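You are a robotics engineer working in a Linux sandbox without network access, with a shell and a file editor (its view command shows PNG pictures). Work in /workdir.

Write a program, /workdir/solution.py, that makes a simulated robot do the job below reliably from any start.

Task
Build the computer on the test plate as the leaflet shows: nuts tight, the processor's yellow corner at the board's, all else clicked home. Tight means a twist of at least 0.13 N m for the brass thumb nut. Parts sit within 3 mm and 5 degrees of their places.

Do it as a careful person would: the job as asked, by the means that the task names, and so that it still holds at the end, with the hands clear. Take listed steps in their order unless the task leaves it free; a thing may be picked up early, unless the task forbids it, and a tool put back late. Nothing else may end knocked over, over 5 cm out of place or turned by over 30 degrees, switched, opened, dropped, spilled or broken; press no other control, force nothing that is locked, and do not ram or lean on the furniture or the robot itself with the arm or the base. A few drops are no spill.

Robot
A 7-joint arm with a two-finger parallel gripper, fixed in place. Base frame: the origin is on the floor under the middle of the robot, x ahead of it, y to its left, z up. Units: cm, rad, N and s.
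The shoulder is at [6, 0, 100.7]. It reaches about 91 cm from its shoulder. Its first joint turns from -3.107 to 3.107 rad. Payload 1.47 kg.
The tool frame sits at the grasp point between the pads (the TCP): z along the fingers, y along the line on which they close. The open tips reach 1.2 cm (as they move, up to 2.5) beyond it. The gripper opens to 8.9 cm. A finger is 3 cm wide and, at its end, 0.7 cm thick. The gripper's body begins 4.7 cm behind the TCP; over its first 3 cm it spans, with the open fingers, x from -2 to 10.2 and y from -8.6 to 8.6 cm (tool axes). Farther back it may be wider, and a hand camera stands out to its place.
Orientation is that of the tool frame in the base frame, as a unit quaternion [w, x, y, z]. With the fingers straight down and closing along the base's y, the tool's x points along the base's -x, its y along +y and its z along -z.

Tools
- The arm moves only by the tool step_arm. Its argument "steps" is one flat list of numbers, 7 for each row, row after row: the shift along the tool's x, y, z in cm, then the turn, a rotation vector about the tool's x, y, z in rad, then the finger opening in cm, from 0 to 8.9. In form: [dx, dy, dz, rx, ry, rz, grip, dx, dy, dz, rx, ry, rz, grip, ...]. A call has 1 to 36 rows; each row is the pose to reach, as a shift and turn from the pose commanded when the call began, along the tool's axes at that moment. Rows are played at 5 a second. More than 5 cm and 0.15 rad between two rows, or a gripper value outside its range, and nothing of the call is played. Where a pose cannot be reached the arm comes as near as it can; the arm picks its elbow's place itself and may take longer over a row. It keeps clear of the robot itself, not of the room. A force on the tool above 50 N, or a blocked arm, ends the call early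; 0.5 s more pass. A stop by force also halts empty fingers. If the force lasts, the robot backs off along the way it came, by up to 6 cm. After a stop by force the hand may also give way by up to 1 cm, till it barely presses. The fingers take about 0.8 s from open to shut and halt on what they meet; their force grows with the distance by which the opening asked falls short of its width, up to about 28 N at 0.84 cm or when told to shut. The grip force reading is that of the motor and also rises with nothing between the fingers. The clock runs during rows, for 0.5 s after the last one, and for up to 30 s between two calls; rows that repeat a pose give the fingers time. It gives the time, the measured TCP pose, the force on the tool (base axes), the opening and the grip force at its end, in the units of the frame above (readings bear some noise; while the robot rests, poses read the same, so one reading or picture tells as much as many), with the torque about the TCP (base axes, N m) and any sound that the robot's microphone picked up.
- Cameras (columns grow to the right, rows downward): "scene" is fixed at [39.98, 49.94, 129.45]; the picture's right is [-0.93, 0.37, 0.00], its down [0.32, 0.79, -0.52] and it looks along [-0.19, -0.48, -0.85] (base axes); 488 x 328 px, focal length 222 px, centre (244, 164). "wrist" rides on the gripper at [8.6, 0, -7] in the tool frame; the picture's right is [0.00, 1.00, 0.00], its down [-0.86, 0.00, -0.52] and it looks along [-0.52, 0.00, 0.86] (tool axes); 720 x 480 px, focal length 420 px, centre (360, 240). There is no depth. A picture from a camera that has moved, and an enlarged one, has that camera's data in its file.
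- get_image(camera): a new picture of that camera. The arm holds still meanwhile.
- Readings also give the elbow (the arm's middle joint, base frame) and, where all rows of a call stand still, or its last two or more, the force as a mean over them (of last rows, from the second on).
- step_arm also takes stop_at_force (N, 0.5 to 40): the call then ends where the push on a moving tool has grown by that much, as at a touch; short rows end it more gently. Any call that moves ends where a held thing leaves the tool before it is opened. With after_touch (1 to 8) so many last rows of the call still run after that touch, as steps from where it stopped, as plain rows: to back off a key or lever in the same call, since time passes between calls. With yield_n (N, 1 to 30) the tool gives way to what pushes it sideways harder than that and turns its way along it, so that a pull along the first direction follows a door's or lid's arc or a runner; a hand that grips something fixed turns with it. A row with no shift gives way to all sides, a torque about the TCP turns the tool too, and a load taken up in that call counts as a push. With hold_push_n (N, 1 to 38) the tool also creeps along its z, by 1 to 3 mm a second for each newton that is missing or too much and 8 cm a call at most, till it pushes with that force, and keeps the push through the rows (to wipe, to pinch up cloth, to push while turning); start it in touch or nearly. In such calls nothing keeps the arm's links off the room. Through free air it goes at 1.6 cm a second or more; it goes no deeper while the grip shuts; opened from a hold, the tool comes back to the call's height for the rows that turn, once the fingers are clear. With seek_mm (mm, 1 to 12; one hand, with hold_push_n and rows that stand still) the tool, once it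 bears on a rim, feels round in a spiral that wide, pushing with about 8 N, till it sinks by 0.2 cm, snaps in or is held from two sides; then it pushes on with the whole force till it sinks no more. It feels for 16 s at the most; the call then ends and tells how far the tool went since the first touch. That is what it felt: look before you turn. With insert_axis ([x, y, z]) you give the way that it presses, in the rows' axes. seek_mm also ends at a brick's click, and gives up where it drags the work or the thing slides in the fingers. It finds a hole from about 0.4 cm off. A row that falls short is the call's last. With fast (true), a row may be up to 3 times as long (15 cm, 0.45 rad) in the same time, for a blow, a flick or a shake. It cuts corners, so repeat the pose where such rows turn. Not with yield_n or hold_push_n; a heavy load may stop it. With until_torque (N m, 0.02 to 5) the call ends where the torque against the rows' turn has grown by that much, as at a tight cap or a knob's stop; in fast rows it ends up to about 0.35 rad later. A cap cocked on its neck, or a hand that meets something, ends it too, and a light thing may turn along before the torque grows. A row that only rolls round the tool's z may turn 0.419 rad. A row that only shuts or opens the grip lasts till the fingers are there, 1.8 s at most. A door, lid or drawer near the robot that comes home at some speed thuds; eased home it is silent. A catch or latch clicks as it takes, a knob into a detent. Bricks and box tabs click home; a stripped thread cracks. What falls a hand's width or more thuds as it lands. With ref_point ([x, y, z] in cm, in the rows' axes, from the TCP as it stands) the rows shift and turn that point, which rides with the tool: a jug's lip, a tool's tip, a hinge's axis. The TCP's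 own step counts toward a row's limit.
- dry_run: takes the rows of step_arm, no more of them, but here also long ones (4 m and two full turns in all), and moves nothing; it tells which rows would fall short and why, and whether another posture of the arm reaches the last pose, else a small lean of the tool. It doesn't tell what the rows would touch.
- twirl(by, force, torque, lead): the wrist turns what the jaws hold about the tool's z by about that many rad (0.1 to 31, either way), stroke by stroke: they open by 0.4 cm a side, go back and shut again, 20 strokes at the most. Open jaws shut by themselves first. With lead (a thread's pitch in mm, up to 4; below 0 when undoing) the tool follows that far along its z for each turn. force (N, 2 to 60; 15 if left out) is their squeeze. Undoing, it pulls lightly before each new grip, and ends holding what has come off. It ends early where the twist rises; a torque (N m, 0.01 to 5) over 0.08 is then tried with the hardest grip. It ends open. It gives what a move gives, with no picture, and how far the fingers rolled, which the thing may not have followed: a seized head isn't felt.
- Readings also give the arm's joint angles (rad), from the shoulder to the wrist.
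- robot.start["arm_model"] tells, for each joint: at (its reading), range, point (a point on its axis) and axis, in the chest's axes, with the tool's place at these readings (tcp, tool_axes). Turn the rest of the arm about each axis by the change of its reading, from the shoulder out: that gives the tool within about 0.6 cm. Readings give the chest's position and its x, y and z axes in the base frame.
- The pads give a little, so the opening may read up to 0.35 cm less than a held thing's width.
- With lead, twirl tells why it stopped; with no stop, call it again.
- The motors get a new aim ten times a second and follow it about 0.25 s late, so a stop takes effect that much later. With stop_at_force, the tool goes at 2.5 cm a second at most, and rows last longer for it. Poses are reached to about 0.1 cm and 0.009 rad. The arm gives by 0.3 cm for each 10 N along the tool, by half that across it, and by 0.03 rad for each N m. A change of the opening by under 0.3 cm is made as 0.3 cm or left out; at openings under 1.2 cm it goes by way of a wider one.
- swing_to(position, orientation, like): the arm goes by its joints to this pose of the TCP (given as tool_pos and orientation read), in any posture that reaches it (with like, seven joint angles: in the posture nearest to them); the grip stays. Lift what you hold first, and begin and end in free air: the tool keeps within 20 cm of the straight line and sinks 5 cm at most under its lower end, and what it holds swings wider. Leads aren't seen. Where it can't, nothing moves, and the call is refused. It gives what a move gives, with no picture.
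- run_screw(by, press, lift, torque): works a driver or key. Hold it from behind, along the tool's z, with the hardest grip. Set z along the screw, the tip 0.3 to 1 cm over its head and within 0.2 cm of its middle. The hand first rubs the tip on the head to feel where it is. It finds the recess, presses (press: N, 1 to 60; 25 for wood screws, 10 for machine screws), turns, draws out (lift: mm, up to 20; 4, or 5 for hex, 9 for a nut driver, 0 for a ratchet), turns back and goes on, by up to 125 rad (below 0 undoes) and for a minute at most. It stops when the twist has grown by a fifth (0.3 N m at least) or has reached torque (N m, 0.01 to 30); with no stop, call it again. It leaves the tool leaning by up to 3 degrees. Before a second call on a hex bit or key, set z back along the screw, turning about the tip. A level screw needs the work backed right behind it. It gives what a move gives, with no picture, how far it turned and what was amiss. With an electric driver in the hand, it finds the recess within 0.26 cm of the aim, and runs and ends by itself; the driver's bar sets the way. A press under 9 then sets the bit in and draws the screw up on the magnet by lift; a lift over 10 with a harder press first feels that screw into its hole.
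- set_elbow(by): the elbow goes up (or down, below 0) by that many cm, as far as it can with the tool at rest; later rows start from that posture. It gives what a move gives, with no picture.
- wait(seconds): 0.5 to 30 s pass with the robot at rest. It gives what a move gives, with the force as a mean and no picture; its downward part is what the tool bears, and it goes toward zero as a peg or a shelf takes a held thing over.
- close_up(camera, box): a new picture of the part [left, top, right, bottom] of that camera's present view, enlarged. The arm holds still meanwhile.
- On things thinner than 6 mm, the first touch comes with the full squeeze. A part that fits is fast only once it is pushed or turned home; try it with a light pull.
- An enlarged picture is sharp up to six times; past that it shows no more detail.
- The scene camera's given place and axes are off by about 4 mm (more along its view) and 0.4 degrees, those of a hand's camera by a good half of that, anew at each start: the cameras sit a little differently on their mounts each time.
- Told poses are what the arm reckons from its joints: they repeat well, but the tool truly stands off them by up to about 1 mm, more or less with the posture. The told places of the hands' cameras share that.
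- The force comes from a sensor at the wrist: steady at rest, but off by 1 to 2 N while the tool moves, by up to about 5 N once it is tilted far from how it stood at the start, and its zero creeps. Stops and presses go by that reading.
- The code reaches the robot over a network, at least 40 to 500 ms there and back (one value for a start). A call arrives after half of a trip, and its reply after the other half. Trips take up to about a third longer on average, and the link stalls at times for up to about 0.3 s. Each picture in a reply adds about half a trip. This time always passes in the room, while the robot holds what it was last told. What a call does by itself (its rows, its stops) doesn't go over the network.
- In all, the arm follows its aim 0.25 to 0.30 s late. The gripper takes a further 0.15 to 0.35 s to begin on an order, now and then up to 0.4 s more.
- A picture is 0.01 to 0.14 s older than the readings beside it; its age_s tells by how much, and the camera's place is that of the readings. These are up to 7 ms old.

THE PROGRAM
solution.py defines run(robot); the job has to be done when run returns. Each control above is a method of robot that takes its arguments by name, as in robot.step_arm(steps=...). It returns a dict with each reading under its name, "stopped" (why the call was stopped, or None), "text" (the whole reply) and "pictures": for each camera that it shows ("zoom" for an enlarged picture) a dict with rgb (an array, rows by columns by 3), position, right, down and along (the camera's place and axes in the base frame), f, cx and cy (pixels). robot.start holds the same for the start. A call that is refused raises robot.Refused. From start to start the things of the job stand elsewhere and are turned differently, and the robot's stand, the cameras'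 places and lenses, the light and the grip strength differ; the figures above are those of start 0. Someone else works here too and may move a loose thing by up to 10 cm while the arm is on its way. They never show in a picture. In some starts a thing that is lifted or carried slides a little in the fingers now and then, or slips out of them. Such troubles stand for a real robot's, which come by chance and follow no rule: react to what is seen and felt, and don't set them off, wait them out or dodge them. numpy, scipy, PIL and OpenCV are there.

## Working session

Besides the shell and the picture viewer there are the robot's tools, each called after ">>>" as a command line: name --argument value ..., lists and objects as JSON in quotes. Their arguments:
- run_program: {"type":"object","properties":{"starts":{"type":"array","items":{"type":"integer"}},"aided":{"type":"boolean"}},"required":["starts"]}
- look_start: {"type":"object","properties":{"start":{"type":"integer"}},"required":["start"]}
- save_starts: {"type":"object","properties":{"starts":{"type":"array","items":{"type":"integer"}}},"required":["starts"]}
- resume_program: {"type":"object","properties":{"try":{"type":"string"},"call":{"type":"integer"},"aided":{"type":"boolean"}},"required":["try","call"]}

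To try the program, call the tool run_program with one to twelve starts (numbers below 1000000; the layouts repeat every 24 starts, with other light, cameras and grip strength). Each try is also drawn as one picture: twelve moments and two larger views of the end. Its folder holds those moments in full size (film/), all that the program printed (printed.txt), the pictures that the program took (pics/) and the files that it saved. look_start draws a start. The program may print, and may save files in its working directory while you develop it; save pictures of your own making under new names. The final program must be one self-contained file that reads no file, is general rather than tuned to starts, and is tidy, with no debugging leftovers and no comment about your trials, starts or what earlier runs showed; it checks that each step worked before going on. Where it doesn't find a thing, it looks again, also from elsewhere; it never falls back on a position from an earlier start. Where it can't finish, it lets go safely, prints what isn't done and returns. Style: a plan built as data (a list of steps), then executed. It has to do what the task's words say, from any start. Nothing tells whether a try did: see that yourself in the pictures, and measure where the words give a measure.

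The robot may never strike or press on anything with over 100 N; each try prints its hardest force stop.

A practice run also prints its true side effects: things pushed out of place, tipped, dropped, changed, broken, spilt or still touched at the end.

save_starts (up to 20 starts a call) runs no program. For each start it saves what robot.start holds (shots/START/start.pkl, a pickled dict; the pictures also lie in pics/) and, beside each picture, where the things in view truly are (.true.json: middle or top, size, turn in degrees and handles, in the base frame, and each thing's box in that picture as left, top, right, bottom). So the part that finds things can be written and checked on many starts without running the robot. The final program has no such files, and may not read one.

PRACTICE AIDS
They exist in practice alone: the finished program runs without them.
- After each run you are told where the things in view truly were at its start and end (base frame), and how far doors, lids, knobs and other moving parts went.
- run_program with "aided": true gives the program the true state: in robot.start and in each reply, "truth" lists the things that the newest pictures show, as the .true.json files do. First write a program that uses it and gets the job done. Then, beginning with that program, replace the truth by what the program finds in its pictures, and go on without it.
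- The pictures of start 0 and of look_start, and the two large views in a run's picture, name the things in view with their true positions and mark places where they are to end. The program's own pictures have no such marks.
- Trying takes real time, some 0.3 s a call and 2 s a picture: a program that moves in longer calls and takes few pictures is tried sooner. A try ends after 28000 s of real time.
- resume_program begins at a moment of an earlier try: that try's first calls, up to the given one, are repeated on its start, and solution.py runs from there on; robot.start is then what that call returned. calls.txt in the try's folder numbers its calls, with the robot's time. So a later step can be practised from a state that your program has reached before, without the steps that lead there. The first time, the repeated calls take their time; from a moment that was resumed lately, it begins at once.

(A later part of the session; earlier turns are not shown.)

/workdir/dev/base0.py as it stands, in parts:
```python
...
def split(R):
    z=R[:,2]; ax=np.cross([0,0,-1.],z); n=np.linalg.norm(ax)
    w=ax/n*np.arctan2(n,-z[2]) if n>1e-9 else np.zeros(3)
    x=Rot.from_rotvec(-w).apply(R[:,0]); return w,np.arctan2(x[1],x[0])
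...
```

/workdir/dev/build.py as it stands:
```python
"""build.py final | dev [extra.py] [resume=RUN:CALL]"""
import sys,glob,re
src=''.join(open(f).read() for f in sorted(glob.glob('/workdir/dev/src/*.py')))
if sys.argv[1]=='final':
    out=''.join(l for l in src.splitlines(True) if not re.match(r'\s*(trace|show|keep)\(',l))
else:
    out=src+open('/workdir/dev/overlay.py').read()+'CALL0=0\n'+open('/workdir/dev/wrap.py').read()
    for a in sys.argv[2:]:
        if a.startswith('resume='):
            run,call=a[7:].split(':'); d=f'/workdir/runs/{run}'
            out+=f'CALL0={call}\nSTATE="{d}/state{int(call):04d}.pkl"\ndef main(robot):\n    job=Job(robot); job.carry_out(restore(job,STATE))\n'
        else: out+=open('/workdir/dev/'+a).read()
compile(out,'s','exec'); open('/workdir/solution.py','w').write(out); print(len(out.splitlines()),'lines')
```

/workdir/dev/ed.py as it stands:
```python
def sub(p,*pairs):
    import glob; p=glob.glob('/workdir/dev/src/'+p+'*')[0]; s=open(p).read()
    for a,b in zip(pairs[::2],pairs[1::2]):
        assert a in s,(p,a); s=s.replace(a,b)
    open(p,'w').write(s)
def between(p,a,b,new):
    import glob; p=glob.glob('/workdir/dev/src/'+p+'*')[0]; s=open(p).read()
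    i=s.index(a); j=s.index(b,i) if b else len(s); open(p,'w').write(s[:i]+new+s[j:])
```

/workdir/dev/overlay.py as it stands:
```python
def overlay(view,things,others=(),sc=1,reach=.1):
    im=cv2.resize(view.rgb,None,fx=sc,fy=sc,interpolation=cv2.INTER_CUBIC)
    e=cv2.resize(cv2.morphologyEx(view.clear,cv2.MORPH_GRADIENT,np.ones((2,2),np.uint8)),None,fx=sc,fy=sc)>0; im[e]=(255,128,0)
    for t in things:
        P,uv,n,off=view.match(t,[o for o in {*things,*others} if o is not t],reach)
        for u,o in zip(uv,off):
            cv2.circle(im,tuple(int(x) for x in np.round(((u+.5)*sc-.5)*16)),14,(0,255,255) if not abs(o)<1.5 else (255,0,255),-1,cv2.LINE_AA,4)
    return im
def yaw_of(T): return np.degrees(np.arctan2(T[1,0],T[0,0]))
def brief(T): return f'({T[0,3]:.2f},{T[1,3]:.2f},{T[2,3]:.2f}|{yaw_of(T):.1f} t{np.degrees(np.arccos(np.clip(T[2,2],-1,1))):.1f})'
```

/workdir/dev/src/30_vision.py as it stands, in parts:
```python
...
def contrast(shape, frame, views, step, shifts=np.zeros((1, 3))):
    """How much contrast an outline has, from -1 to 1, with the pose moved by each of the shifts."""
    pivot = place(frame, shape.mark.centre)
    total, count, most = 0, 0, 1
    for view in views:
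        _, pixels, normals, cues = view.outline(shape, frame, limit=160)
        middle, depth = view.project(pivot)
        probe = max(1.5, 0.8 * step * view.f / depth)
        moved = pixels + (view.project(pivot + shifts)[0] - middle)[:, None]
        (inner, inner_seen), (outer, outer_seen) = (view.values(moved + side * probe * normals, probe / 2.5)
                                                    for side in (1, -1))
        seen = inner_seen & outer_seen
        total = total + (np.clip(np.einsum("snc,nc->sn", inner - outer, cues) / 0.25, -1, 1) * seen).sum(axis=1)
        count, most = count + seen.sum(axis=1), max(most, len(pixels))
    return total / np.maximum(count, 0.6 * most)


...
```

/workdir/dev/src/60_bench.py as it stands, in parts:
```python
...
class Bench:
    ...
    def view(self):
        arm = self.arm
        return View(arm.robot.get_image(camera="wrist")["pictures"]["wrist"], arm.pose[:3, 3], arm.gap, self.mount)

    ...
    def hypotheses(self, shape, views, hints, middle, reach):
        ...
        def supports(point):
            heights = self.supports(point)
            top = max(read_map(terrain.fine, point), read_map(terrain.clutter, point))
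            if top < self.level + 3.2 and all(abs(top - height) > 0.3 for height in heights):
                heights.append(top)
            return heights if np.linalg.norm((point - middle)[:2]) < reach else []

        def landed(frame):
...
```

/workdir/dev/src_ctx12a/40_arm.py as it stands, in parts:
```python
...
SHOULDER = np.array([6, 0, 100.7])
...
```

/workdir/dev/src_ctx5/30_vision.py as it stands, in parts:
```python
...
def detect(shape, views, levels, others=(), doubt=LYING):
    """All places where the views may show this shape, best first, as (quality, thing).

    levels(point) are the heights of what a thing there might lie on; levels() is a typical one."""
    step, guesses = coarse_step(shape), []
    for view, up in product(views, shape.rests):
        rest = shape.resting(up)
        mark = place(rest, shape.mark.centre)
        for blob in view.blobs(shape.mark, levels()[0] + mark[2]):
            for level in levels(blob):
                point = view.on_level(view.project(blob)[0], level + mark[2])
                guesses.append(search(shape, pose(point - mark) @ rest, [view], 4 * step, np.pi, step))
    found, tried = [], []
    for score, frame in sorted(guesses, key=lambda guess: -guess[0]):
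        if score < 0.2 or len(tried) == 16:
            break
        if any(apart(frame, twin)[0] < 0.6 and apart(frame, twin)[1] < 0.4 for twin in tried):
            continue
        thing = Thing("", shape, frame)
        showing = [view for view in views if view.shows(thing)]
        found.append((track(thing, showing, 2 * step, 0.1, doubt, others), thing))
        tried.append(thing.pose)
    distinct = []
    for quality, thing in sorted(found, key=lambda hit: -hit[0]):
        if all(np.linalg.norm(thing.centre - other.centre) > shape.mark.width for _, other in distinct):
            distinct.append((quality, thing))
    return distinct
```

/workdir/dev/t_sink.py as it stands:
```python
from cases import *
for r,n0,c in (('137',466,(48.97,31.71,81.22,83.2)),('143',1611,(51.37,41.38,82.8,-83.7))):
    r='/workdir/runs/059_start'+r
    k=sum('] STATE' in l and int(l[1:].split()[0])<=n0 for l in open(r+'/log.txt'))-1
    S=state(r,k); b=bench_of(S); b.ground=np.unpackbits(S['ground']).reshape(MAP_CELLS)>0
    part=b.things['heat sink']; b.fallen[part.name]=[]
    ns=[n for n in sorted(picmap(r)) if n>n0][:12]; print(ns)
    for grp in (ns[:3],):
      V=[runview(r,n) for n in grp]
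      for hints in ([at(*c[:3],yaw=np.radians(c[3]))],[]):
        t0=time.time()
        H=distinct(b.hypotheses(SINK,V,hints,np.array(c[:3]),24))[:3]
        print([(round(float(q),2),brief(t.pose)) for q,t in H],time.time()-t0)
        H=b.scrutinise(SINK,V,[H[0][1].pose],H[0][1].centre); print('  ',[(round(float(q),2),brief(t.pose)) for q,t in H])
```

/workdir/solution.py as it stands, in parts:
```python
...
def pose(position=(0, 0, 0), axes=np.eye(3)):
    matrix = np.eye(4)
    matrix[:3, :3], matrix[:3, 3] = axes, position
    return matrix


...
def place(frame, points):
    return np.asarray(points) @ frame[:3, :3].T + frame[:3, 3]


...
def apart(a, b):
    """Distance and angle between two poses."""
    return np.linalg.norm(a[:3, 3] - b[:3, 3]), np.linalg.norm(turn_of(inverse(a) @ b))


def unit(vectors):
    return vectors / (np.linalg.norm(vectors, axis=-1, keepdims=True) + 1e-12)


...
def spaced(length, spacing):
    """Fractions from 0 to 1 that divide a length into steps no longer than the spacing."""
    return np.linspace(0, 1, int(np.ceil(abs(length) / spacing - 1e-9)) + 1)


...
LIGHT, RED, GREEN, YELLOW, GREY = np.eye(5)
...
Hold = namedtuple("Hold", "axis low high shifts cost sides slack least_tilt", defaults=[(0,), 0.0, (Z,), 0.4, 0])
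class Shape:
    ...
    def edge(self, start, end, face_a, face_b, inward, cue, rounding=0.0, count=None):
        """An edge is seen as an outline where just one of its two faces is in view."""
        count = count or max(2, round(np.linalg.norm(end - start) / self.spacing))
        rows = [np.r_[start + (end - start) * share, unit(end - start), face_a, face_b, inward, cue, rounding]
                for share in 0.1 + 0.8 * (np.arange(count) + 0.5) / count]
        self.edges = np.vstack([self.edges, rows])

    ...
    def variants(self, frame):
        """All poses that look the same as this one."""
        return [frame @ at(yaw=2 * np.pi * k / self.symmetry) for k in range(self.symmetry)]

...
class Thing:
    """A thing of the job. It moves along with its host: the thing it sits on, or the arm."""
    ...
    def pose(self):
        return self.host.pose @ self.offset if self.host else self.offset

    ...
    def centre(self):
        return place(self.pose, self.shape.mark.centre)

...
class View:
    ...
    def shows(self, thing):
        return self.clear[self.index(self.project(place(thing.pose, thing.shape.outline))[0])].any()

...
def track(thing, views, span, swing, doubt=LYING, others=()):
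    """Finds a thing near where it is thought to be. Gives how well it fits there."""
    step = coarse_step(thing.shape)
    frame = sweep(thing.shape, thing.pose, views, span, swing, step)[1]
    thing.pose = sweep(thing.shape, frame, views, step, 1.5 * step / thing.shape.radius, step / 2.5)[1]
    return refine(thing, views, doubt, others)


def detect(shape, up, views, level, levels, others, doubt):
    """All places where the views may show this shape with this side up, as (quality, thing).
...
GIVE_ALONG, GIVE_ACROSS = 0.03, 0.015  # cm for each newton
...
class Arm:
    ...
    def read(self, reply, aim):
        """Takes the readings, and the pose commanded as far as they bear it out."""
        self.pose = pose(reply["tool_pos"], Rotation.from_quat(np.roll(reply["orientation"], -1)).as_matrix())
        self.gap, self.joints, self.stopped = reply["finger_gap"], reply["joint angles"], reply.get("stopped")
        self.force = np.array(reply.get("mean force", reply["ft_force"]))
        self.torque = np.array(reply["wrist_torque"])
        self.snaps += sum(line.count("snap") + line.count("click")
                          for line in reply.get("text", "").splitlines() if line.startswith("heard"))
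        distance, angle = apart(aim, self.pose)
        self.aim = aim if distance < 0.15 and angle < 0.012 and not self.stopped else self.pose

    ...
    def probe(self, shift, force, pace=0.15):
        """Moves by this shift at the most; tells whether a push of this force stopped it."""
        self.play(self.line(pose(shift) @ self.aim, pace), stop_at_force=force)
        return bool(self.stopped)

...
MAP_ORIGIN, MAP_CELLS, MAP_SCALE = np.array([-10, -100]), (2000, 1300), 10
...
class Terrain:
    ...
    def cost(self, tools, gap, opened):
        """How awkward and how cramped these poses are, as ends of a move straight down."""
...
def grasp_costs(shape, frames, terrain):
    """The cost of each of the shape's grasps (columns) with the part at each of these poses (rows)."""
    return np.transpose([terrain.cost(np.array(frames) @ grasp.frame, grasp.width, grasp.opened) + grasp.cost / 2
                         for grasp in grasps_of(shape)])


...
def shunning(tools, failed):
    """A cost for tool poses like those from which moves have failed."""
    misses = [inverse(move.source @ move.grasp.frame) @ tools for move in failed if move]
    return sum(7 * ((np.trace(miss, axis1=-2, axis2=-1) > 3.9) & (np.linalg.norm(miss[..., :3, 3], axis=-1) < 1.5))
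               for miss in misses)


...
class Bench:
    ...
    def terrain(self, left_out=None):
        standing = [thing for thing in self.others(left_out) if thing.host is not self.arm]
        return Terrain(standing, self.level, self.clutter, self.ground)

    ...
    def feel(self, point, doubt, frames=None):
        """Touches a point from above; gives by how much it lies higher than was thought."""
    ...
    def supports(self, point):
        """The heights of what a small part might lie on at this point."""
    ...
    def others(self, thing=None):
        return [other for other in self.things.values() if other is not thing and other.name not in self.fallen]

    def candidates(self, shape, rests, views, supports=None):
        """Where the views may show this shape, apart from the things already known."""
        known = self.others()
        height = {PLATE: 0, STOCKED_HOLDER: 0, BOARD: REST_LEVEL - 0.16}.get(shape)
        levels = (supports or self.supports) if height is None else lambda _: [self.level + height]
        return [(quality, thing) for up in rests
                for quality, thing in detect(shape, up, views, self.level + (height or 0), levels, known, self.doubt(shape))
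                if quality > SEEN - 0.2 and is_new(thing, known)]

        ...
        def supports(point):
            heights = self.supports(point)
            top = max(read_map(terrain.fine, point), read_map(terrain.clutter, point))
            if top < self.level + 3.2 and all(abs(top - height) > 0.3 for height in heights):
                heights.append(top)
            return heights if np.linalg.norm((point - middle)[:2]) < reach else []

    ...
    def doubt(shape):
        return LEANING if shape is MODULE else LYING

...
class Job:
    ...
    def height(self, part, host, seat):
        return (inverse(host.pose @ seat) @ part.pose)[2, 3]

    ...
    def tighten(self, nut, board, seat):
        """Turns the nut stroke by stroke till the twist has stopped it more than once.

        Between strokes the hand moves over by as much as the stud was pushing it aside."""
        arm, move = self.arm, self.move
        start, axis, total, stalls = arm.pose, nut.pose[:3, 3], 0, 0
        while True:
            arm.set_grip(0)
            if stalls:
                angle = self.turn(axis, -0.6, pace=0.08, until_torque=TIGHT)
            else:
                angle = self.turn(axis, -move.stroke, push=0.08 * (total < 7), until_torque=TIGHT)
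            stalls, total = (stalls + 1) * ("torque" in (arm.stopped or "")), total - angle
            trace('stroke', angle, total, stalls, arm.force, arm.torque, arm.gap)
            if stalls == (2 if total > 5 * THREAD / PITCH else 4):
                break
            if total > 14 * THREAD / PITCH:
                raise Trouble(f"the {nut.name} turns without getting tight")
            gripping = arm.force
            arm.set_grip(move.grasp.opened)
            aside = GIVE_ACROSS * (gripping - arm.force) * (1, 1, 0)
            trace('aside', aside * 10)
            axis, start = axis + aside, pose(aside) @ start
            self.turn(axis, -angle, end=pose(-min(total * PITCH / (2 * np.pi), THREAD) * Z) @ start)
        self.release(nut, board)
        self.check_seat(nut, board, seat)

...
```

```bash
cd /workdir/dev; cat > e1.py <<'EOF'
from ed import *
sub('60','''            return heights if np.linalg.norm((point - middle)[:2]) < reach else []
''','''            return heights if np.linalg.norm((point - middle)[:2]) < reach and np.linalg.norm(point - SHOULDER) < 92 else []
''')
sub('70','''        for view in views:
            view.told = views[-1].told
''','''        for view in views:
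            view.told = views[-1].told
''')
EOF
python3 e1.py; cat src/10_geometry.py; sed -n 110,130p src/30_vision.py; sed -n 160,282p src/30_vision.py; sed -n 320,330p src/30_vision.py
```

```text
"""Builds the computer on the test plate, in the order of the leaflet.

Things are found by fitting the outlines of their models to wrist pictures. Grasps and
put-downs are chosen against a height map of the bench. Each part is lined up with its
seat in one picture of both, pushed home, and checked by sound, touch and sight.
Lengths are in cm, angles in rad; a pose is a 4 x 4 matrix.
"""
from collections import namedtuple
from functools import lru_cache
from itertools import combinations, cycle, product

import cv2
import numpy as np
from scipy.spatial.transform import Rotation

# ------------------------------------------------------------------ geometry

X, Y, Z = np.eye(3)


def pose(position=(0, 0, 0), axes=np.eye(3)):
    matrix = np.eye(4)
    matrix[:3, :3], matrix[:3, 3] = axes, position
    return matrix


def spin(vector):
    """The pose that turns by a rotation vector."""
    return pose(axes=cv2.Rodrigues(np.asarray(vector, float))[0])


def at(x=0.0, y=0.0, z=0.0, yaw=0.0):
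    return pose((x, y, z)) @ spin(Z * yaw)


def inverse(frame):
    return pose(-frame[:3, 3] @ frame[:3, :3], frame[:3, :3].T)


def place(frame, points):
    return np.asarray(points) @ frame[:3, :3].T + frame[:3, 3]


def turned(frame, vector, pivot):
    """The frame turned about a point, by a rotation vector in the base's axes."""
    return pose(pivot) @ spin(vector) @ pose(-np.asarray(pivot)) @ frame


def turn_of(frame):
    return Rotation.from_matrix(frame[:3, :3]).as_rotvec()


def apart(a, b):
    """Distance and angle between two poses."""
    return np.linalg.norm(a[:3, 3] - b[:3, 3]), np.linalg.norm(turn_of(inverse(a) @ b))


def unit(vectors):
    return vectors / (np.linalg.norm(vectors, axis=-1, keepdims=True) + 1e-12)


def wrap(angle):
    return (angle + np.pi) % (2 * np.pi) - np.pi


def corners(low, high):
    return np.array(list(product(*zip(low, high))), float)


def spaced(length, spacing):
    """Fractions from 0 to 1 that divide a length into steps no longer than the spacing."""
    return np.linspace(0, 1, int(np.ceil(abs(length) / spacing - 1e-9)) + 1)

        outline = self.outline(thing.shape, thing.pose, others)
        points, pixels, normals, cues = (column[self.clear[self.index(outline[1])] > 0] for column in outline)
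        if len(points) == 0:
            return points, pixels, normals, np.zeros(0)
        span = max(3, int(reach * self.f / np.median(self.project(points)[1])))
        steps = np.arange(-span - 4, span + 5)
        probes = [(pixels + aside * normals[:, ::-1] * (1, -1))[:, None] + steps[:, None] * normals[:, None]
                  for aside in (-1.5, 0, 1.5)]
        cue_slopes, colour_slopes = (np.gradient(np.mean([sampled(layer, probe) for probe in probes], axis=0), axis=1)
                                     for layer in (self.channels(), self.smooth))
        slopes = np.einsum("nsc,nc->ns", cue_slopes, cues)
        best = 4 + (slopes * np.exp(-0.5 * (steps / span) ** 2))[:, 4:-4].argmax(axis=1)
        each = np.arange(len(best))
        found = (slopes[each, best] > 0.018) & (abs(steps[best]) < span)
        around = colour_slopes[each[:, None], best[:, None] + np.arange(-3, 4)]
        slopes = np.einsum("nsc,nc->ns", around, around[:, 2:5].sum(axis=1))
        top = 1 + slopes[:, 1:-1].argmax(axis=1)
        before, peak, after = (slopes[each, top + k] for k in (-1, 0, 1))
        share = np.clip(0.5 * (before - after) / np.minimum(before - 2 * peak + after, -1e-9), -0.5, 0.5)
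        return points, pixels, normals, np.where(found, steps[best] + top - 3 + share, np.nan)

def hidden(points, eye, blocks, frame):
    """Which points these blocks, given by their limits in a frame, hide from the eye."""
    back = inverse(frame)
    local = place(back, points)[:, None, None]
    ray = place(back, eye) - local
    crossings = (np.array(blocks) - local) / np.where(abs(ray) < 1e-9, 1e-9, ray)
    enter, leave = crossings.min(axis=2).max(axis=2), crossings.max(axis=2).min(axis=2)
    return ((leave > np.maximum(enter, 0.002)) & (enter < 1)).any(axis=1)


def contrast(shape, frame, views, step, shifts=np.zeros((1, 3))):
    """How much contrast an outline has, from -1 to 1, with the pose moved by each of the shifts."""
    pivot = place(frame, shape.mark.centre)
    total, count, most = 0, 0, 1
    for view in views:
        _, pixels, normals, cues = view.outline(shape, frame, limit=160)
        middle, depth = view.project(pivot)
        probe = max(1.5, 0.8 * step * view.f / depth)
        moved = pixels + (view.project(pivot + shifts)[0] - middle)[:, None]
        (inner, inner_seen), (outer, outer_seen) = (view.values(moved + side * probe * normals, probe / 2.5)
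                                                    for side in (1, -1))
        seen = inner_seen & outer_seen
        total = total + (np.clip(np.einsum("snc,nc->sn", inner - outer, cues) / 0.25, -1, 1) * seen).sum(axis=1)
        count, most = count + seen.sum(axis=1), max(most, len(pixels))
    return total / np.maximum(count, 0.6 * most)


def search(shape, frame, views, step, turns, shifts):
    """Of all these turns and shifts of a pose, the one whose outline has the most contrast: (score, pose)."""
    frames = [turned(frame, turn, place(frame, shape.mark.centre)) for turn in turns]
    scores = np.array([contrast(shape, trial, views, step, shifts) for trial in frames])
    turn, shift = np.unravel_index(scores.argmax(), scores.shape)
    return scores.max(), pose(shifts[shift]) @ frames[turn]


def sweep(shape, frame, views, span, swing, step):
    """Searches by sliding a pose on its level and turning it about the vertical."""
    line = np.arange(-round(span / step), round(span / step) + 1) * step
    if shape.symmetry > 1 and abs(frame[2, 2]) > 0.9:
        swing = 0 if shape.symmetry == ROUND else min(swing, np.pi / shape.symmetry)
    yaws = swing * (2 * spaced(2 * swing * shape.radius, step) - 1)
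    return search(shape, frame, views, step, np.outer(yaws, Z), np.array(list(product(line, line, [0]))))


def tumble(shape, frame, views):
    """Searches by tipping a pose about each of its axes in turn while moving it every way."""
    halves, counts = np.ptp(shape.outline, axis=0) / 2, np.arange(-2, 3)
    levers = np.sqrt((halves ** 2).sum() - halves ** 2)
    for step, axis in product(coarse_step(shape) * np.array([1, 1, 0.7, 0.4]), np.argsort(levers)):
        turns = np.outer(counts * step / levers[axis], frame[:3, axis])
        frame = search(shape, frame, views, step, turns, step * np.array(list(product(counts, repeat=3))))[1]
    return frame


def fit(things, views, doubts, reach, others=(), axes=np.eye(3), calibrate=False):
    """Refines the things' poses, and if asked the camera's mount, on the edges in the views.

    Gives for each thing the share of its outline in sight that lies on an edge."""
    size = 6 * len(things) + 6
    frame = np.kron(np.eye(2), axes)
    prior = np.zeros((size, size))
    for k, doubt in enumerate(doubts):
        prior[6 * k:6 * k + 6, 6 * k:6 * k + 6] = frame @ np.diag(np.power(doubt, -2.0)) @ frame.T
    prior[-6:, -6:] = np.diag((np.array([0.2, 0.2, 0.4, 0.004, 0.004, 0.004]) * (calibrate or 1e-5)) ** -2.0)
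    moved = np.zeros(size)
    for reach in reach * np.array([1, 0.7, 0.5, 0.3, 0.2, 0.1]):
        rows, errors, weights, scales, shares = [], [], [], [], []
        for k, thing in enumerate(things):
            near = [other for other in {*things, *others} - {thing}
                    if np.linalg.norm(other.centre - thing.centre) < other.shape.radius + thing.shape.radius + 3]
            fitting, in_sight = 0, 0
            for view in views:
                points, pixels, normals, offsets = view.match(thing, near, reach)
                in_sight += len(points)
                good = np.isfinite(offsets)
                points, pixels, normals, offsets = points[good], pixels[good], normals[good], offsets[good]
                camera, pixel_size = view.camera, view.project(points)[1] / view.f
                fitting += (abs(offsets) < np.maximum(1.2, 0.06 / pixel_size)).sum()
                local = np.c_[normals, -(normals * (pixels - view.middle)).sum(axis=1) / view.f]
                slope = local @ camera[:3, :3].T
                row = np.zeros((len(points), size))
                row[:, 6 * k:6 * k + 6] = np.c_[slope, np.cross(points - thing.centre, slope)]
                row[:, -6:] = -np.c_[local, np.cross(place(inverse(camera), points), local)]
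                noise = np.maximum(0.025, 0.6 * pixel_size)
                rows.append(row)
                errors.append(offsets * pixel_size)
                weights.append(min(1, 20 / max(len(points), 1)) / noise ** 2)
                scales.append(np.maximum(noise * 1.3, reach / 2))
            shares.append(fitting / max(in_sight, 12))
        rows, errors, weights, scales = map(np.concatenate, (rows, errors, weights, scales))
        step = np.zeros(size)
        for _ in range(4):
            robust = weights / (1 + ((errors - rows @ step) / scales) ** 2) ** 2
            step = np.linalg.solve(rows.T @ (rows * robust[:, None]) + prior, rows.T @ (errors * robust) - prior @ moved)
        moved += step
        frames = [pose(change[:3]) @ turned(thing.pose, change[3:], thing.centre)
                  for thing, change in zip(things, step.reshape(-1, 6))]
        for thing, frame in zip(things, frames):
            thing.pose = frame
        if calibrate:
            views[0].mount[:] = views[0].mount @ pose(step[-6:-3]) @ spin(step[-3:])
    return shares


def coarse_step(shape):
    return np.clip(shape.radius / 14, 0.2, 1.0)


def refine(thing, views, doubt, others):
    """Fits a thing that is nearly in place. Gives how well it fits, up to 1."""
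    step = coarse_step(thing.shape)
    share = fit([thing], views, [doubt], max(step / 2, 0.2), others)[0]
    return (share + contrast(thing.shape, thing.pose, views, step / 2.5)[0]) / 2


def track(thing, views, span, swing, doubt=LYING, others=()):
    """Finds a thing near where it is thought to be. Gives how well it fits there."""
    step = coarse_step(thing.shape)
    frame = sweep(thing.shape, thing.pose, views, span, swing, step)[1]
    thing.pose = sweep(thing.shape, frame, views, step, 1.5 * step / thing.shape.radius, step / 2.5)[1]
    return refine(thing, views, doubt, others)




def by_print(thing, views):
    """Of the two poses in which a lying part has the same outline, the one that its upper face bears out."""
    sign, where, swing, least, axis = PRINTS[thing.shape]
    frames = thing.pose, turned(thing.pose, thing.pose[:3, :3] @ axis * np.pi, thing.centre)
    face_down, face_up = sorted(frames, key=lambda frame: (frame @ where)[2, 2])
    trace('print', np.array([100 * sweep(sign, face_up @ where, views, 0.16, swing, 0.04)[0]]))
    return face_up if sweep(sign, face_up @ where, views, 0.16, swing, 0.04)[0] > least else face_down
```

```bash
cd /workdir/dev; sed -n 135,208p src/20_shapes.py; sed -n 262,352p src/20_shapes.py; python3 build.py final; python3 -m pyflakes ../solution.py; awk 'length>120' ../solution.py | wc -l; awk '{print length}' ../solution.py | sort -n | tail -3; grep -n "trace\|show(\|keep(\|brief" ../solution.py
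```

```text
    capacitors = ([(x, 6.3) for x in range(-2, 4)] + [(-5, 3.4 + 0.9 * k) for k in range(4)]
                  + [(-9.2, -2 + 1.2 * k) for k in range(4)])
    for x, y in capacitors:
        shape.drum(None, x, y, (0, 0.57), 0.3)
        shape.disc(LIGHT, x, y, 0.57, 0.29, count=6)
    shape.box(None, 0.5, 2, (0, 0.5), 4.4, 4.4)
    shape.patch(NOT_GREEN, 0.5, 2, 0.48, 4.4, 4.4)
    shape.face(RED, [(-2.5, -1, 0), (-1.25, -1, 0), (-2.5, 0.25, 0)])
    for y in (-4.3, -6.8):
        shape.box(BLUE, 0, y, (0, 0.62), 14, 0.78, rounding=0.08)
        for x in (-7.17, 7.17):
            shape.box(None, x, y, (0, 1.17), 0.41, 0.67)
            shape.patch(LIGHT, x, y, 1.17, 0.41, 0.67)
    shape.box(NOT_GREEN, -7.2, 1.2, (0, 0.72), 0.67, 8.94, rounding=0.08)
    shape.box(BLUE, -4.4, -1.7, (0, 1.56), 2.2, 2.2)
    shape.drum(NOT_GREEN, 6, -1.3, (0, 0.52), 1.19)
    for x in (-3.05, 4.05):
        shape.drum(NOT_GREEN, x, 2, (0, 0.77), 0.39, count=8)
        shape.drum(None, x, 2, (0.77, 1.74), 0.16)
    for x, width, top in [(-3.1, 1.7, 2.67), (-1, 1.7, 2.97), (1.1, 1.7, 2.67), (3.1, 1.4, 1.57)]:
        shape.box(None, x, 8.3, (0, top), width, 2.4)
        shape.patch(LIGHT, x, 8.3, top, width, 2.4)
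    shape.box(NOT_GREEN + LIGHT, 9.2, 1.5, (0, 1.1), 1.3, 5.4, rounding=0.05)
    shape.box(None, 6.2, 4.8, (0, 1.26), 1.53, 0.79)
    shape.patch(LIGHT, 6.2, 4.8, 1.26, 1.53, 0.79)
    return shape


def nut_shape():
    holds = [Hold(1, (-0.3, -0.93, 0.75), (0.3, 0.93, 2.08)),
             Hold(1, (-0.83, -0.93, 1.18), (0.83, 0.93, 2.08), shifts=(0, -0.55, 0.55), sides=(X,)),
             Hold(1, (-0.3, -0.93, 1.18), (0.3, 0.93, 2.0), sides=(-Z,)),
             Hold(1, (-0.3, -0.93, 1.18), (0.3, 0.93, 2.0), shifts=(-0.9, 0.9), cost=3, sides=(Z, -Z)),
             Hold(1, (-0.3, -0.63, 0), (0.3, 0.63, 1.1), shifts=(0, -0.9, 0.9), cost=3, sides=(-Z,))]
    shape = Shape(0.3, Mark(YELLOW, (0, 0, 1.6), 1.8, 3.2, 0.25), holds, symmetry=ROUND, rests=(Z, X, -Z))
    shape.drum(NOT_BLUE, 0, 0, (0, 1.18), 0.63)
    shape.edges = shape.edges[shape.edges[:, 2] < 1.17]
    shape.drum(NOT_BLUE, 0, 0, (1.18, 2.08), 0.91)
    shape.disc(RED + YELLOW + LIGHT / 2, 0, 0, 2.08, 0.9, count=24)
    shape.disc(DARK, 0, 0, 0, 0.19, count=24, normal=-Z)
    shape.disc(LIGHT, 0, 0, 0, 0.62, count=16, normal=-Z)
    return shape


def processor_shape():
    holds = ([Hold(axis, (-1.63, -1.63, 0.15), (1.63, 1.63, 0.43)) for axis in (0, 1)]
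             + [Hold(axis, (-1.88, -1.88, 0), (1.88, 1.88, 0.43), sides=(-Z,)) for axis in (0, 1)])
    shape = Shape(0.35, Mark(LIGHT, (0, 0, 0.43), 3.2, 10.5), holds, rests=(Z, -Z), feel=(0, 0, 0.43))
    shape.marks[0, 0, -1] = [Mark(GREEN + LIGHT / 2, (0, 0, 0), 3.7, 14)]
    shape.box(None, 0, 0, (0, 0.15), 3.75, 3.75)
    shape.patch(GREEN + LIGHT, 0, 0, 0, 3.75, 3.75, normal=-Z)
    shape.box(None, 0, 0, (0.15, 0.43), 3.25, 3.25)
    shape.patch(LIGHT, 0, 0, 0.41, 3.25, 3.25)
    shape.face(YELLOW, [(-1.55, -1.55, 0.43), (-0.65, -1.55, 0.43), (-1.55, -0.65, 0.43)], count=7)
    return shape


def cell_shape():
    holds = [Hold(1, (-0.3, -1, 0), (0.3, 1, 0.32), sides=(side,), least_tilt=tilt) for side, tilt in ((Z, 0), (-Z, 0.5))]
    shape = Shape(0.3, Mark(LIGHT, (0, 0, 0.16), 2, 3.1), holds, symmetry=ROUND, rests=(Z, -Z, X), feel=(0, 0, 0.32))
    shape.drum(None, 0, 0, (0, 0.32), 1.0)
    shape.disc(LIGHT, 0, 0, 0.31, 0.99, count=36)
    shape.disc(LIGHT, 0, 0, 0.01, 0.99, count=36, normal=-Z)
    return shape


def print_shape(cue, sizes, symmetry):
    shape = Shape(max(sizes[0]) / 7, Mark(cue, (0, 0, 0), 0, 0), symmetry=symmetry)
    shape.box(None, 0, 0, (-0.1, -0.01), 0.65, 0.65)
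    for length, width in sizes:
        shape.patch(cue, 0, 0, 0, length, width)
    return shape


    shape.box(LIGHT, 0, 0, (0.92, 1.59), 1.2, 5.24, rounding=0.05)
    shape.box(YELLOW, 0, 0, (1.59, 3.6), 1.18, 4.6, rounding=0.05)
    for x in (-0.59, 0.59):
        shape.edge(np.array([x, -2.3, 1.6]), np.array([x, 2.3, 1.6]), X * np.sign(x), 0 * X, Z, YELLOW)
    return shape


def card_shape():
    """Its circuit board lies in the plane x = 0, with its own heat sink on the +x side."""
    holds = [Hold(0, (-0.08, -1.4, 3.7), (0.92, 1.4, 5.4), shifts=(0, -1.4, 1.4)),
             Hold(2, (0.1, -1.4, 1.6), (0.92, 1.4, 5.4), shifts=(0, -1.4, 1.4), sides=(X,)),
             Hold(2, (-0.08, -1.4, 0), (0.8, 1.4, 5.8), shifts=(0, -2, 2), sides=(-X,))]
    shape = Shape(0.5, Mark(BLUE, (0, 0, 3.3), 5, 40), holds, rests=(Z, X, -X), feel=(0, 0, 5.8))
    shape.marks[1, 0, 0] = [Mark(DARK, (0.92, 0, 3.5), 3.8, 23)]
    shape.box(None, 0, 0, (0, 0.65), 0.16, 8.3)
    shape.box(BLUE, 0, 0, (0.65, 5.8), 0.16, 10)
    shape.edges = shape.edges[shape.edges[:, 2] > 0.7]
    for side, (z, cue) in product((X, -X), ((0.02, YELLOW + LIGHT / 2), (0.36, BLUE))):
        shape.edge(0.08 * side + (0, -4, z), 0.08 * side + (0, 4, z), side, 0 * X, Z, cue, count=12)
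    shape.box(GREY + DARK, 0.5, 0, (1.6, 5.36), 0.84, 6)
    shape.box(None, 0.41, 4.4, (1.9, 5.5), 0.67, 1.2)
    shape.face(LIGHT, [(0.08, 3.8, 5.5), (0.75, 3.8, 5.5), (0.75, 5, 5.5), (0.08, 5, 5.5)], count=4)
    for low, high in ((2, 3.6), (3.95, 5.5)):
        shape.face(LIGHT, [(0.75, 3.78, low), (0.75, 5, low), (0.75, 5, high), (0.75, 3.78, high)], X)
    return shape


PLATE, BOARD, NUT = plate_shape(), board_shape(), nut_shape()
PROCESSOR, CELL, SINK, FAN = processor_shape(), cell_shape(), sink_shape(), fan_shape()
MEMORY, DONGLE, MODULE, CARD = memory_shape(), dongle_shape(), module_shape(), card_shape()

# Parts whose two faces differ only by a print: the print, where it is, how far it may be turned,
# the contrast that it has at least, and the part's axis about which the faces change places.
PRINTS = {
    CELL: (print_shape(DARK, [(0.65, 0.09), (0.09, 0.65)], 4), at(z=0.32), np.pi, 0.17, X),
    MEMORY: (print_shape(NOT_RED, [(4.9, 1.3)], 2), at(-3.15, -0.3, 1.95) @ spin(X * np.pi / 2), 0, 0.4, Z),
}

# The pockets of the parts holder, whose origin is in the middle of its upper face.
POCKETS = {
    "processor": (PROCESSOR, at(7.8, -5.5, 1)),
    "coin cell": (CELL, at(7.8, 0.5, 1)),
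    "first memory module": (MEMORY, at(-3.2, -6.2)),
    "second memory module": (MEMORY, at(-3.2, -2.2)),
    "dongle": (DONGLE, at(7.8, 6.2)),
    "graphics card": (CARD, at(-3.2, 6.2, 0, -np.pi / 2)),
}


def holder_shape(stocked):
    shape = Shape(0.8, Mark(RED, (-3.2, -2.2, 2.4), 1.0, 16, 0.2))
    shape.box(NOT_BLUE, 0, 0, (-HOLDER_TOP, 0), 22, 17, rounding=0.05)
    for y, post in ((-6.2, 6.77), (-2.2, 6.77), (6.2, 5.16)):
        shape.box(None, -3.2, y, (0, 0.62), 2 * post, 0.7)
        for x in (-post, post):
            shape.box(None, x - 3.2, y, (0, 1.75), 0.65, 0.75)
    shape.box(None, -3.2, 1.8, (0, 0.5), 5.6, 1.55)
    shape.box(None, 7.8, 6.2, (0, 0.7), 1.8, 1.05)
    shape.box(None, 7.8, -5.5, (0, 1), 2.4, 2.4)
    shape.drum(None, 7.8, 0.5, (0, 1), 0.6)
    for part, frame in POCKETS.values() if stocked else ():
        shape.include(part, frame)
    return shape


HOLDER, STOCKED_HOLDER = holder_shape(False), holder_shape(True)


class Thing:
    """A thing of the job. It moves along with its host: the thing it sits on, or the arm."""

    def __init__(self, name, shape, frame, host=None):
        self.name, self.shape, self.host = name, shape, host
        self.pose = frame

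    @property
    def pose(self):
        return self.host.pose @ self.offset if self.host else self.offset

    @pose.setter
    def pose(self, frame):
        self.offset = inverse(self.host.pose) @ frame if self.host else frame

    @property
    def centre(self):
        return place(self.pose, self.shape.mark.centre)

    def put_on(self, host):
        frame, self.host = self.pose, host
        self.pose = frame
2008 lines
20
127
128
128
1146:    return sum(7 * ((np.trace(miss, axis1=-2, axis2=-1) > 3.9) & (np.linalg.norm(miss[..., :3, 3], axis=-1) < 1.5))
python3.13: No module named pyflakes
```

```bash
cd /workdir/dev; grep -n '.\{121,\}' src/*.py | grep -v "trace(\|show(" | cut -c5-; cat > unused.py <<'EOF'
import ast,re,collections
s=open('/workdir/solution.py').read(); t=ast.parse(s)
for f in ast.walk(t):
    if isinstance(f,ast.FunctionDef):
        st={n.id for n in ast.walk(f) if isinstance(n,ast.Name) and isinstance(n.ctx,ast.Store)}|{a.arg for a in f.args.args}
        ld={n.id for n in ast.walk(f) if isinstance(n,ast.Name) and isinstance(n.ctx,ast.Load)}
        if st-ld-{'_','self'}: print(f.name,st-ld-{'_','self'})
c=collections.Counter(re.findall(r'[A-Za-z_]\w*',s))
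for n in ast.walk(t):
    names=[n.name] if isinstance(n,(ast.FunctionDef,ast.ClassDef)) else [n.id] if isinstance(n,ast.Name) and isinstance(n.ctx,ast.Store) else [n.attr] if isinstance(n,ast.Attribute) and isinstance(n.ctx,ast.Store) else []
    for x in names:
        if c[x]<2: print('once',x)
at={n.attr for n in ast.walk(t) if isinstance(n,ast.Attribute) and isinstance(n.ctx,ast.Store)}-{n.attr for n in ast.walk(t) if isinstance(n,ast.Attribute) and isinstance(n.ctx,ast.Load)}
print('attrs never read',at)
EOF
python3 unused.py
```

```text
20_shapes.py:193:    holds = [Hold(1, (-0.3, -1, 0), (0.3, 1, 0.32), sides=(side,), least_tilt=tilt) for side, tilt in ((Z, 0), (-Z, 0.5))]
20_shapes.py:239:        shape.edge(0.07 * side + (-6.5, 0, z), 0.07 * side + (6.5, 0, z), side, 0 * X, inward, YELLOW + LIGHT / 2, count=8)
30_vision.py:71:            red, green, blue = cv2.split(cv2.GaussianBlur(self.rgb.astype(np.float32), (0, 0), blur)[::stride, ::stride])
30_vision.py:253:            step = np.linalg.solve(rows.T @ (rows * robust[:, None]) + prior, rows.T @ (errors * robust) - prior @ moved)
30_vision.py:300:            found.append((track(thing, [view for view in views if view.shows(thing)], 2 * step, 0.1, doubt, others), thing))
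40_arm.py:61:    return np.stack([heading, shoulder, 0 * x, elbow, 0 * x, np.pi - shoulder - elbow + lean_y, heading - turn - roll], axis=-1)
50_planning.py:23:    return np.clip(np.rint((points[..., :2] - MAP_ORIGIN) * MAP_SCALE), 0, np.subtract(MAP_CELLS[::-1], 1)).astype(np.int32)
50_planning.py:116:            legs = [a + spaced(length + 0.01, 1.5)[:, None] * (b - a) for a, b, length in zip(stations, stations[1:], lengths)]
50_planning.py:193:    lean = leans[(grasp_costs(part.shape, eased[1, 0] @ leans, terrain).min(axis=1) + 100 * abs(leans[:, 0, 2])).argmin()]
50_planning.py:247:            offset = np.max([side.min(axis=0) for side in sides], axis=0) - np.min([side.max(axis=0) for side in sides], axis=0)
50_planning.py:277:        options.append(((terrain.cost(tools, grasp.width, grasp.opened) + shunning(tools, failed))[0] + grasp.cost, grasp))
60_bench.py:210:                for quality, thing in detect(shape, up, views, self.level + (height or 0), levels, known, self.doubt(shape))
60_bench.py:222:            return heights if np.linalg.norm((point - middle)[:2]) < reach and np.linalg.norm(point - SHOULDER) < 92 else []
60_bench.py:230:        leans = [unit(one + other) for one, other in combinations(shape.rests, 2) if one @ other == 0 and reach < np.inf]
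60_bench.py:240:            return points[:, 2].min() > self.level - 0.35 and points[:, 2].max() > ground and thing.centre[2] > ground - 1
60_bench.py:288:        doubt, others, unmoved = doubt or self.doubt(thing.shape), self.others(thing), Thing("", thing.shape, thing.pose)
60_bench.py:318:        sunk = np.subtract([self.level, *self.supports(thing.centre)], place(thing.pose, thing.shape.outline)[:, 2].min())
70_job.py:109:        distance, angle = min((apart(frame, goal) for frame in part.shape.variants(part.pose)), key=lambda miss: miss[1])
70_job.py:190:            part.pose = pose(Z * bench.feel(np.r_[part.centre[:2], heights.max()], 0.5, [pose(axes=tool[:3, :3])])) @ part.pose
70_job.py:266:        touched = self.arm.probe(-(self.height(part, host, seat) + slid + 0.4 + force * GIVE_ALONG) * Z, force, pace=0.1)
map_clutter {'total'}
once run
attrs never read {'torque'}
```

```bash
cd /workdir/dev; cat > e1.py <<'EOF'
from ed import *
sub('20','''    holds = [Hold(1, (-0.3, -1, 0), (0.3, 1, 0.32), sides=(side,), least_tilt=tilt) for side, tilt in ((Z, 0), (-Z, 0.5))]
''','''    hold = Hold(1, (-0.3, -1, 0), (0.3, 1, 0.32))
    holds = [hold, hold._replace(sides=(-Z,), least_tilt=0.5)]
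''','''        shape.edge(0.07 * side + (-6.5, 0, z), 0.07 * side + (6.5, 0, z), side, 0 * X, inward, YELLOW + LIGHT / 2, count=8)
''','''        middle = 0.07 * side + z * Z
        shape.edge(middle - 6.5 * X, middle + 6.5 * X, side, 0 * X, inward, YELLOW + LIGHT / 2, count=8)
''')
sub('30','''            red, green, blue = cv2.split(cv2.GaussianBlur(self.rgb.astype(np.float32), (0, 0), blur)[::stride, ::stride])
''','''            blurred = cv2.GaussianBlur(self.rgb.astype(np.float32), (0, 0), blur)
            red, green, blue = cv2.split(blurred[::stride, ::stride])
''','''            step = np.linalg.solve(rows.T @ (rows * robust[:, None]) + prior, rows.T @ (errors * robust) - prior @ moved)
''','''            step = np.linalg.solve(rows.T @ (rows * robust[:, None]) + prior,
                                   rows.T @ (errors * robust) - prior @ moved)
''','''            found.append((track(thing, [view for view in views if view.shows(thing)], 2 * step, 0.1, doubt, others), thing))
''','''            showing = [view for view in views if view.shows(thing)]
            found.append((track(thing, showing, 2 * step, 0.1, doubt, others), thing))
''')
sub('40','''    return np.stack([heading, shoulder, 0 * x, elbow, 0 * x, np.pi - shoulder - elbow + lean_y, heading - turn - roll], axis=-1)
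''','''    wrist = np.pi - shoulder - elbow + lean_y
    return np.stack([heading, shoulder, 0 * x, elbow, 0 * x, wrist, heading - turn - roll], axis=-1)
''','''        self.torque = np.array(reply["wrist_torque"])
''','')
sub('50','''    return np.clip(np.rint((points[..., :2] - MAP_ORIGIN) * MAP_SCALE), 0, np.subtract(MAP_CELLS[::-1], 1)).astype(np.int32)
''','''    nearest = np.rint((points[..., :2] - MAP_ORIGIN) * MAP_SCALE)
    return np.clip(nearest, 0, np.subtract(MAP_CELLS[::-1], 1)).astype(np.int32)
''','''            legs = [a + spaced(length + 0.01, 1.5)[:, None] * (b - a) for a, b, length in zip(stations, stations[1:], lengths)]
''','''            legs = [a + spaced(length + 0.01, 1.5)[:, None] * (b - a)
                    for a, b, length in zip(stations, stations[1:], lengths)]
''','''    lean = leans[(grasp_costs(part.shape, eased[1, 0] @ leans, terrain).min(axis=1) + 100 * abs(leans[:, 0, 2])).argmin()]
''','''    lean_costs = grasp_costs(part.shape, eased[1, 0] @ leans, terrain).min(axis=1) + 100 * abs(leans[:, 0, 2])
    lean = leans[lean_costs.argmin()]
''','''            offset = np.max([side.min(axis=0) for side in sides], axis=0) - np.min([side.max(axis=0) for side in sides], axis=0)
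''','''            offset = (np.max([side.min(axis=0) for side in sides], axis=0)
                      - np.min([side.max(axis=0) for side in sides], axis=0))
''','''        options.append(((terrain.cost(tools, grasp.width, grasp.opened) + shunning(tools, failed))[0] + grasp.cost, grasp))
''','''        costs = terrain.cost(tools, grasp.width, grasp.opened) + shunning(tools, failed)
        options.append((costs[0] + grasp.cost, grasp))
''')
sub('60','''        return [(quality, thing) for up in rests
                for quality, thing in detect(shape, up, views, self.level + (height or 0), levels, known, self.doubt(shape))
''','''        level, doubt = self.level + (height or 0), self.doubt(shape)
        return [(quality, thing) for up in rests
                for quality, thing in detect(shape, up, views, level, levels, known, doubt)
''','''            return heights if np.linalg.norm((point - middle)[:2]) < reach and np.linalg.norm(point - SHOULDER) < 92 else []
''','''            near = np.linalg.norm((point - middle)[:2]) < reach and np.linalg.norm(point - SHOULDER) < 92
            return heights if near else []
''','''        leans = [unit(one + other) for one, other in combinations(shape.rests, 2) if one @ other == 0 and reach < np.inf]
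''','''        leans = [unit(a + b) for a, b in combinations(shape.rests, 2) if a @ b == 0 and reach < np.inf]
''','''            return points[:, 2].min() > self.level - 0.35 and points[:, 2].max() > ground and thing.centre[2] > ground - 1
''','''            lowest, highest = points[:, 2].min(), points[:, 2].max()
            return lowest > self.level - 0.35 and highest > ground and thing.centre[2] > ground - 1
''','''        doubt, others, unmoved = doubt or self.doubt(thing.shape), self.others(thing), Thing("", thing.shape, thing.pose)
''','''        doubt, others = doubt or self.doubt(thing.shape), self.others(thing)
        unmoved = Thing("", thing.shape, thing.pose)
''','''        sunk = np.subtract([self.level, *self.supports(thing.centre)], place(thing.pose, thing.shape.outline)[:, 2].min())
''','''        lowest = place(thing.pose, thing.shape.outline)[:, 2].min()
        sunk = np.array([self.level, *self.supports(thing.centre)]) - lowest
''')
sub('70','''        distance, angle = min((apart(frame, goal) for frame in part.shape.variants(part.pose)), key=lambda miss: miss[1])
''','''        misses = [apart(frame, goal) for frame in part.shape.variants(part.pose)]
        distance, angle = min(misses, key=lambda miss: miss[1])
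''','''            part.pose = pose(Z * bench.feel(np.r_[part.centre[:2], heights.max()], 0.5, [pose(axes=tool[:3, :3])])) @ part.pose
''','''            rise = bench.feel(np.r_[part.centre[:2], heights.max()], 0.5, [pose(axes=tool[:3, :3])])
            part.pose = pose(rise * Z) @ part.pose
''','''        touched = self.arm.probe(-(self.height(part, host, seat) + slid + 0.4 + force * GIVE_ALONG) * Z, force, pace=0.1)
''','''        travel = self.height(part, host, seat) + slid + 0.4 + force * GIVE_ALONG
        touched = self.arm.probe(-travel * Z, force, pace=0.1)
''','arm.force, arm.torque, arm.gap','arm.force, arm.gap')
EOF
python3 e1.py; python3 build.py final; python3 unused.py; awk 'length>120' ../solution.py | wc -l; cp -r src src_ctx13a; python3 t_sink.py
```

```text
2026 lines
map_clutter {'total'}
once run
attrs never read set()
0
[469, 472, 475, 478, 482, 486, 489, 492, 495, 499, 503, 507]
[(0.61, '(48.8,32.0,77.0|83 t0)'), (0.32, '(52.3,13.7,74.0|-12 t0)')] 4.551609516143799
   [(0.64, '(48.8,32.0,77.0|83 t0)')]
[(0.61, '(48.8,32.0,77.0|83 t0)'), (0.32, '(52.3,13.7,74.0|-12 t0)')] 3.9914071559906006
   [(0.64, '(48.8,32.0,77.0|83 t0)')]
[1614, 1619, 1624, 1627, 1632, 1637, 1640, 1643, 1647, 1651, 1655, 1659]
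[(0.38, '(51.5,41.4,78.0|-80 t0)')] 4.442591190338135
   [(0.62, '(51.4,41.4,77.3|-80 t13)')]
[(0.36, '(51.3,42.1,77.1|-80 t0)')] 4.1879167556762695
   [(0.62, '(51.4,41.4,77.3|-80 t13)')]
```

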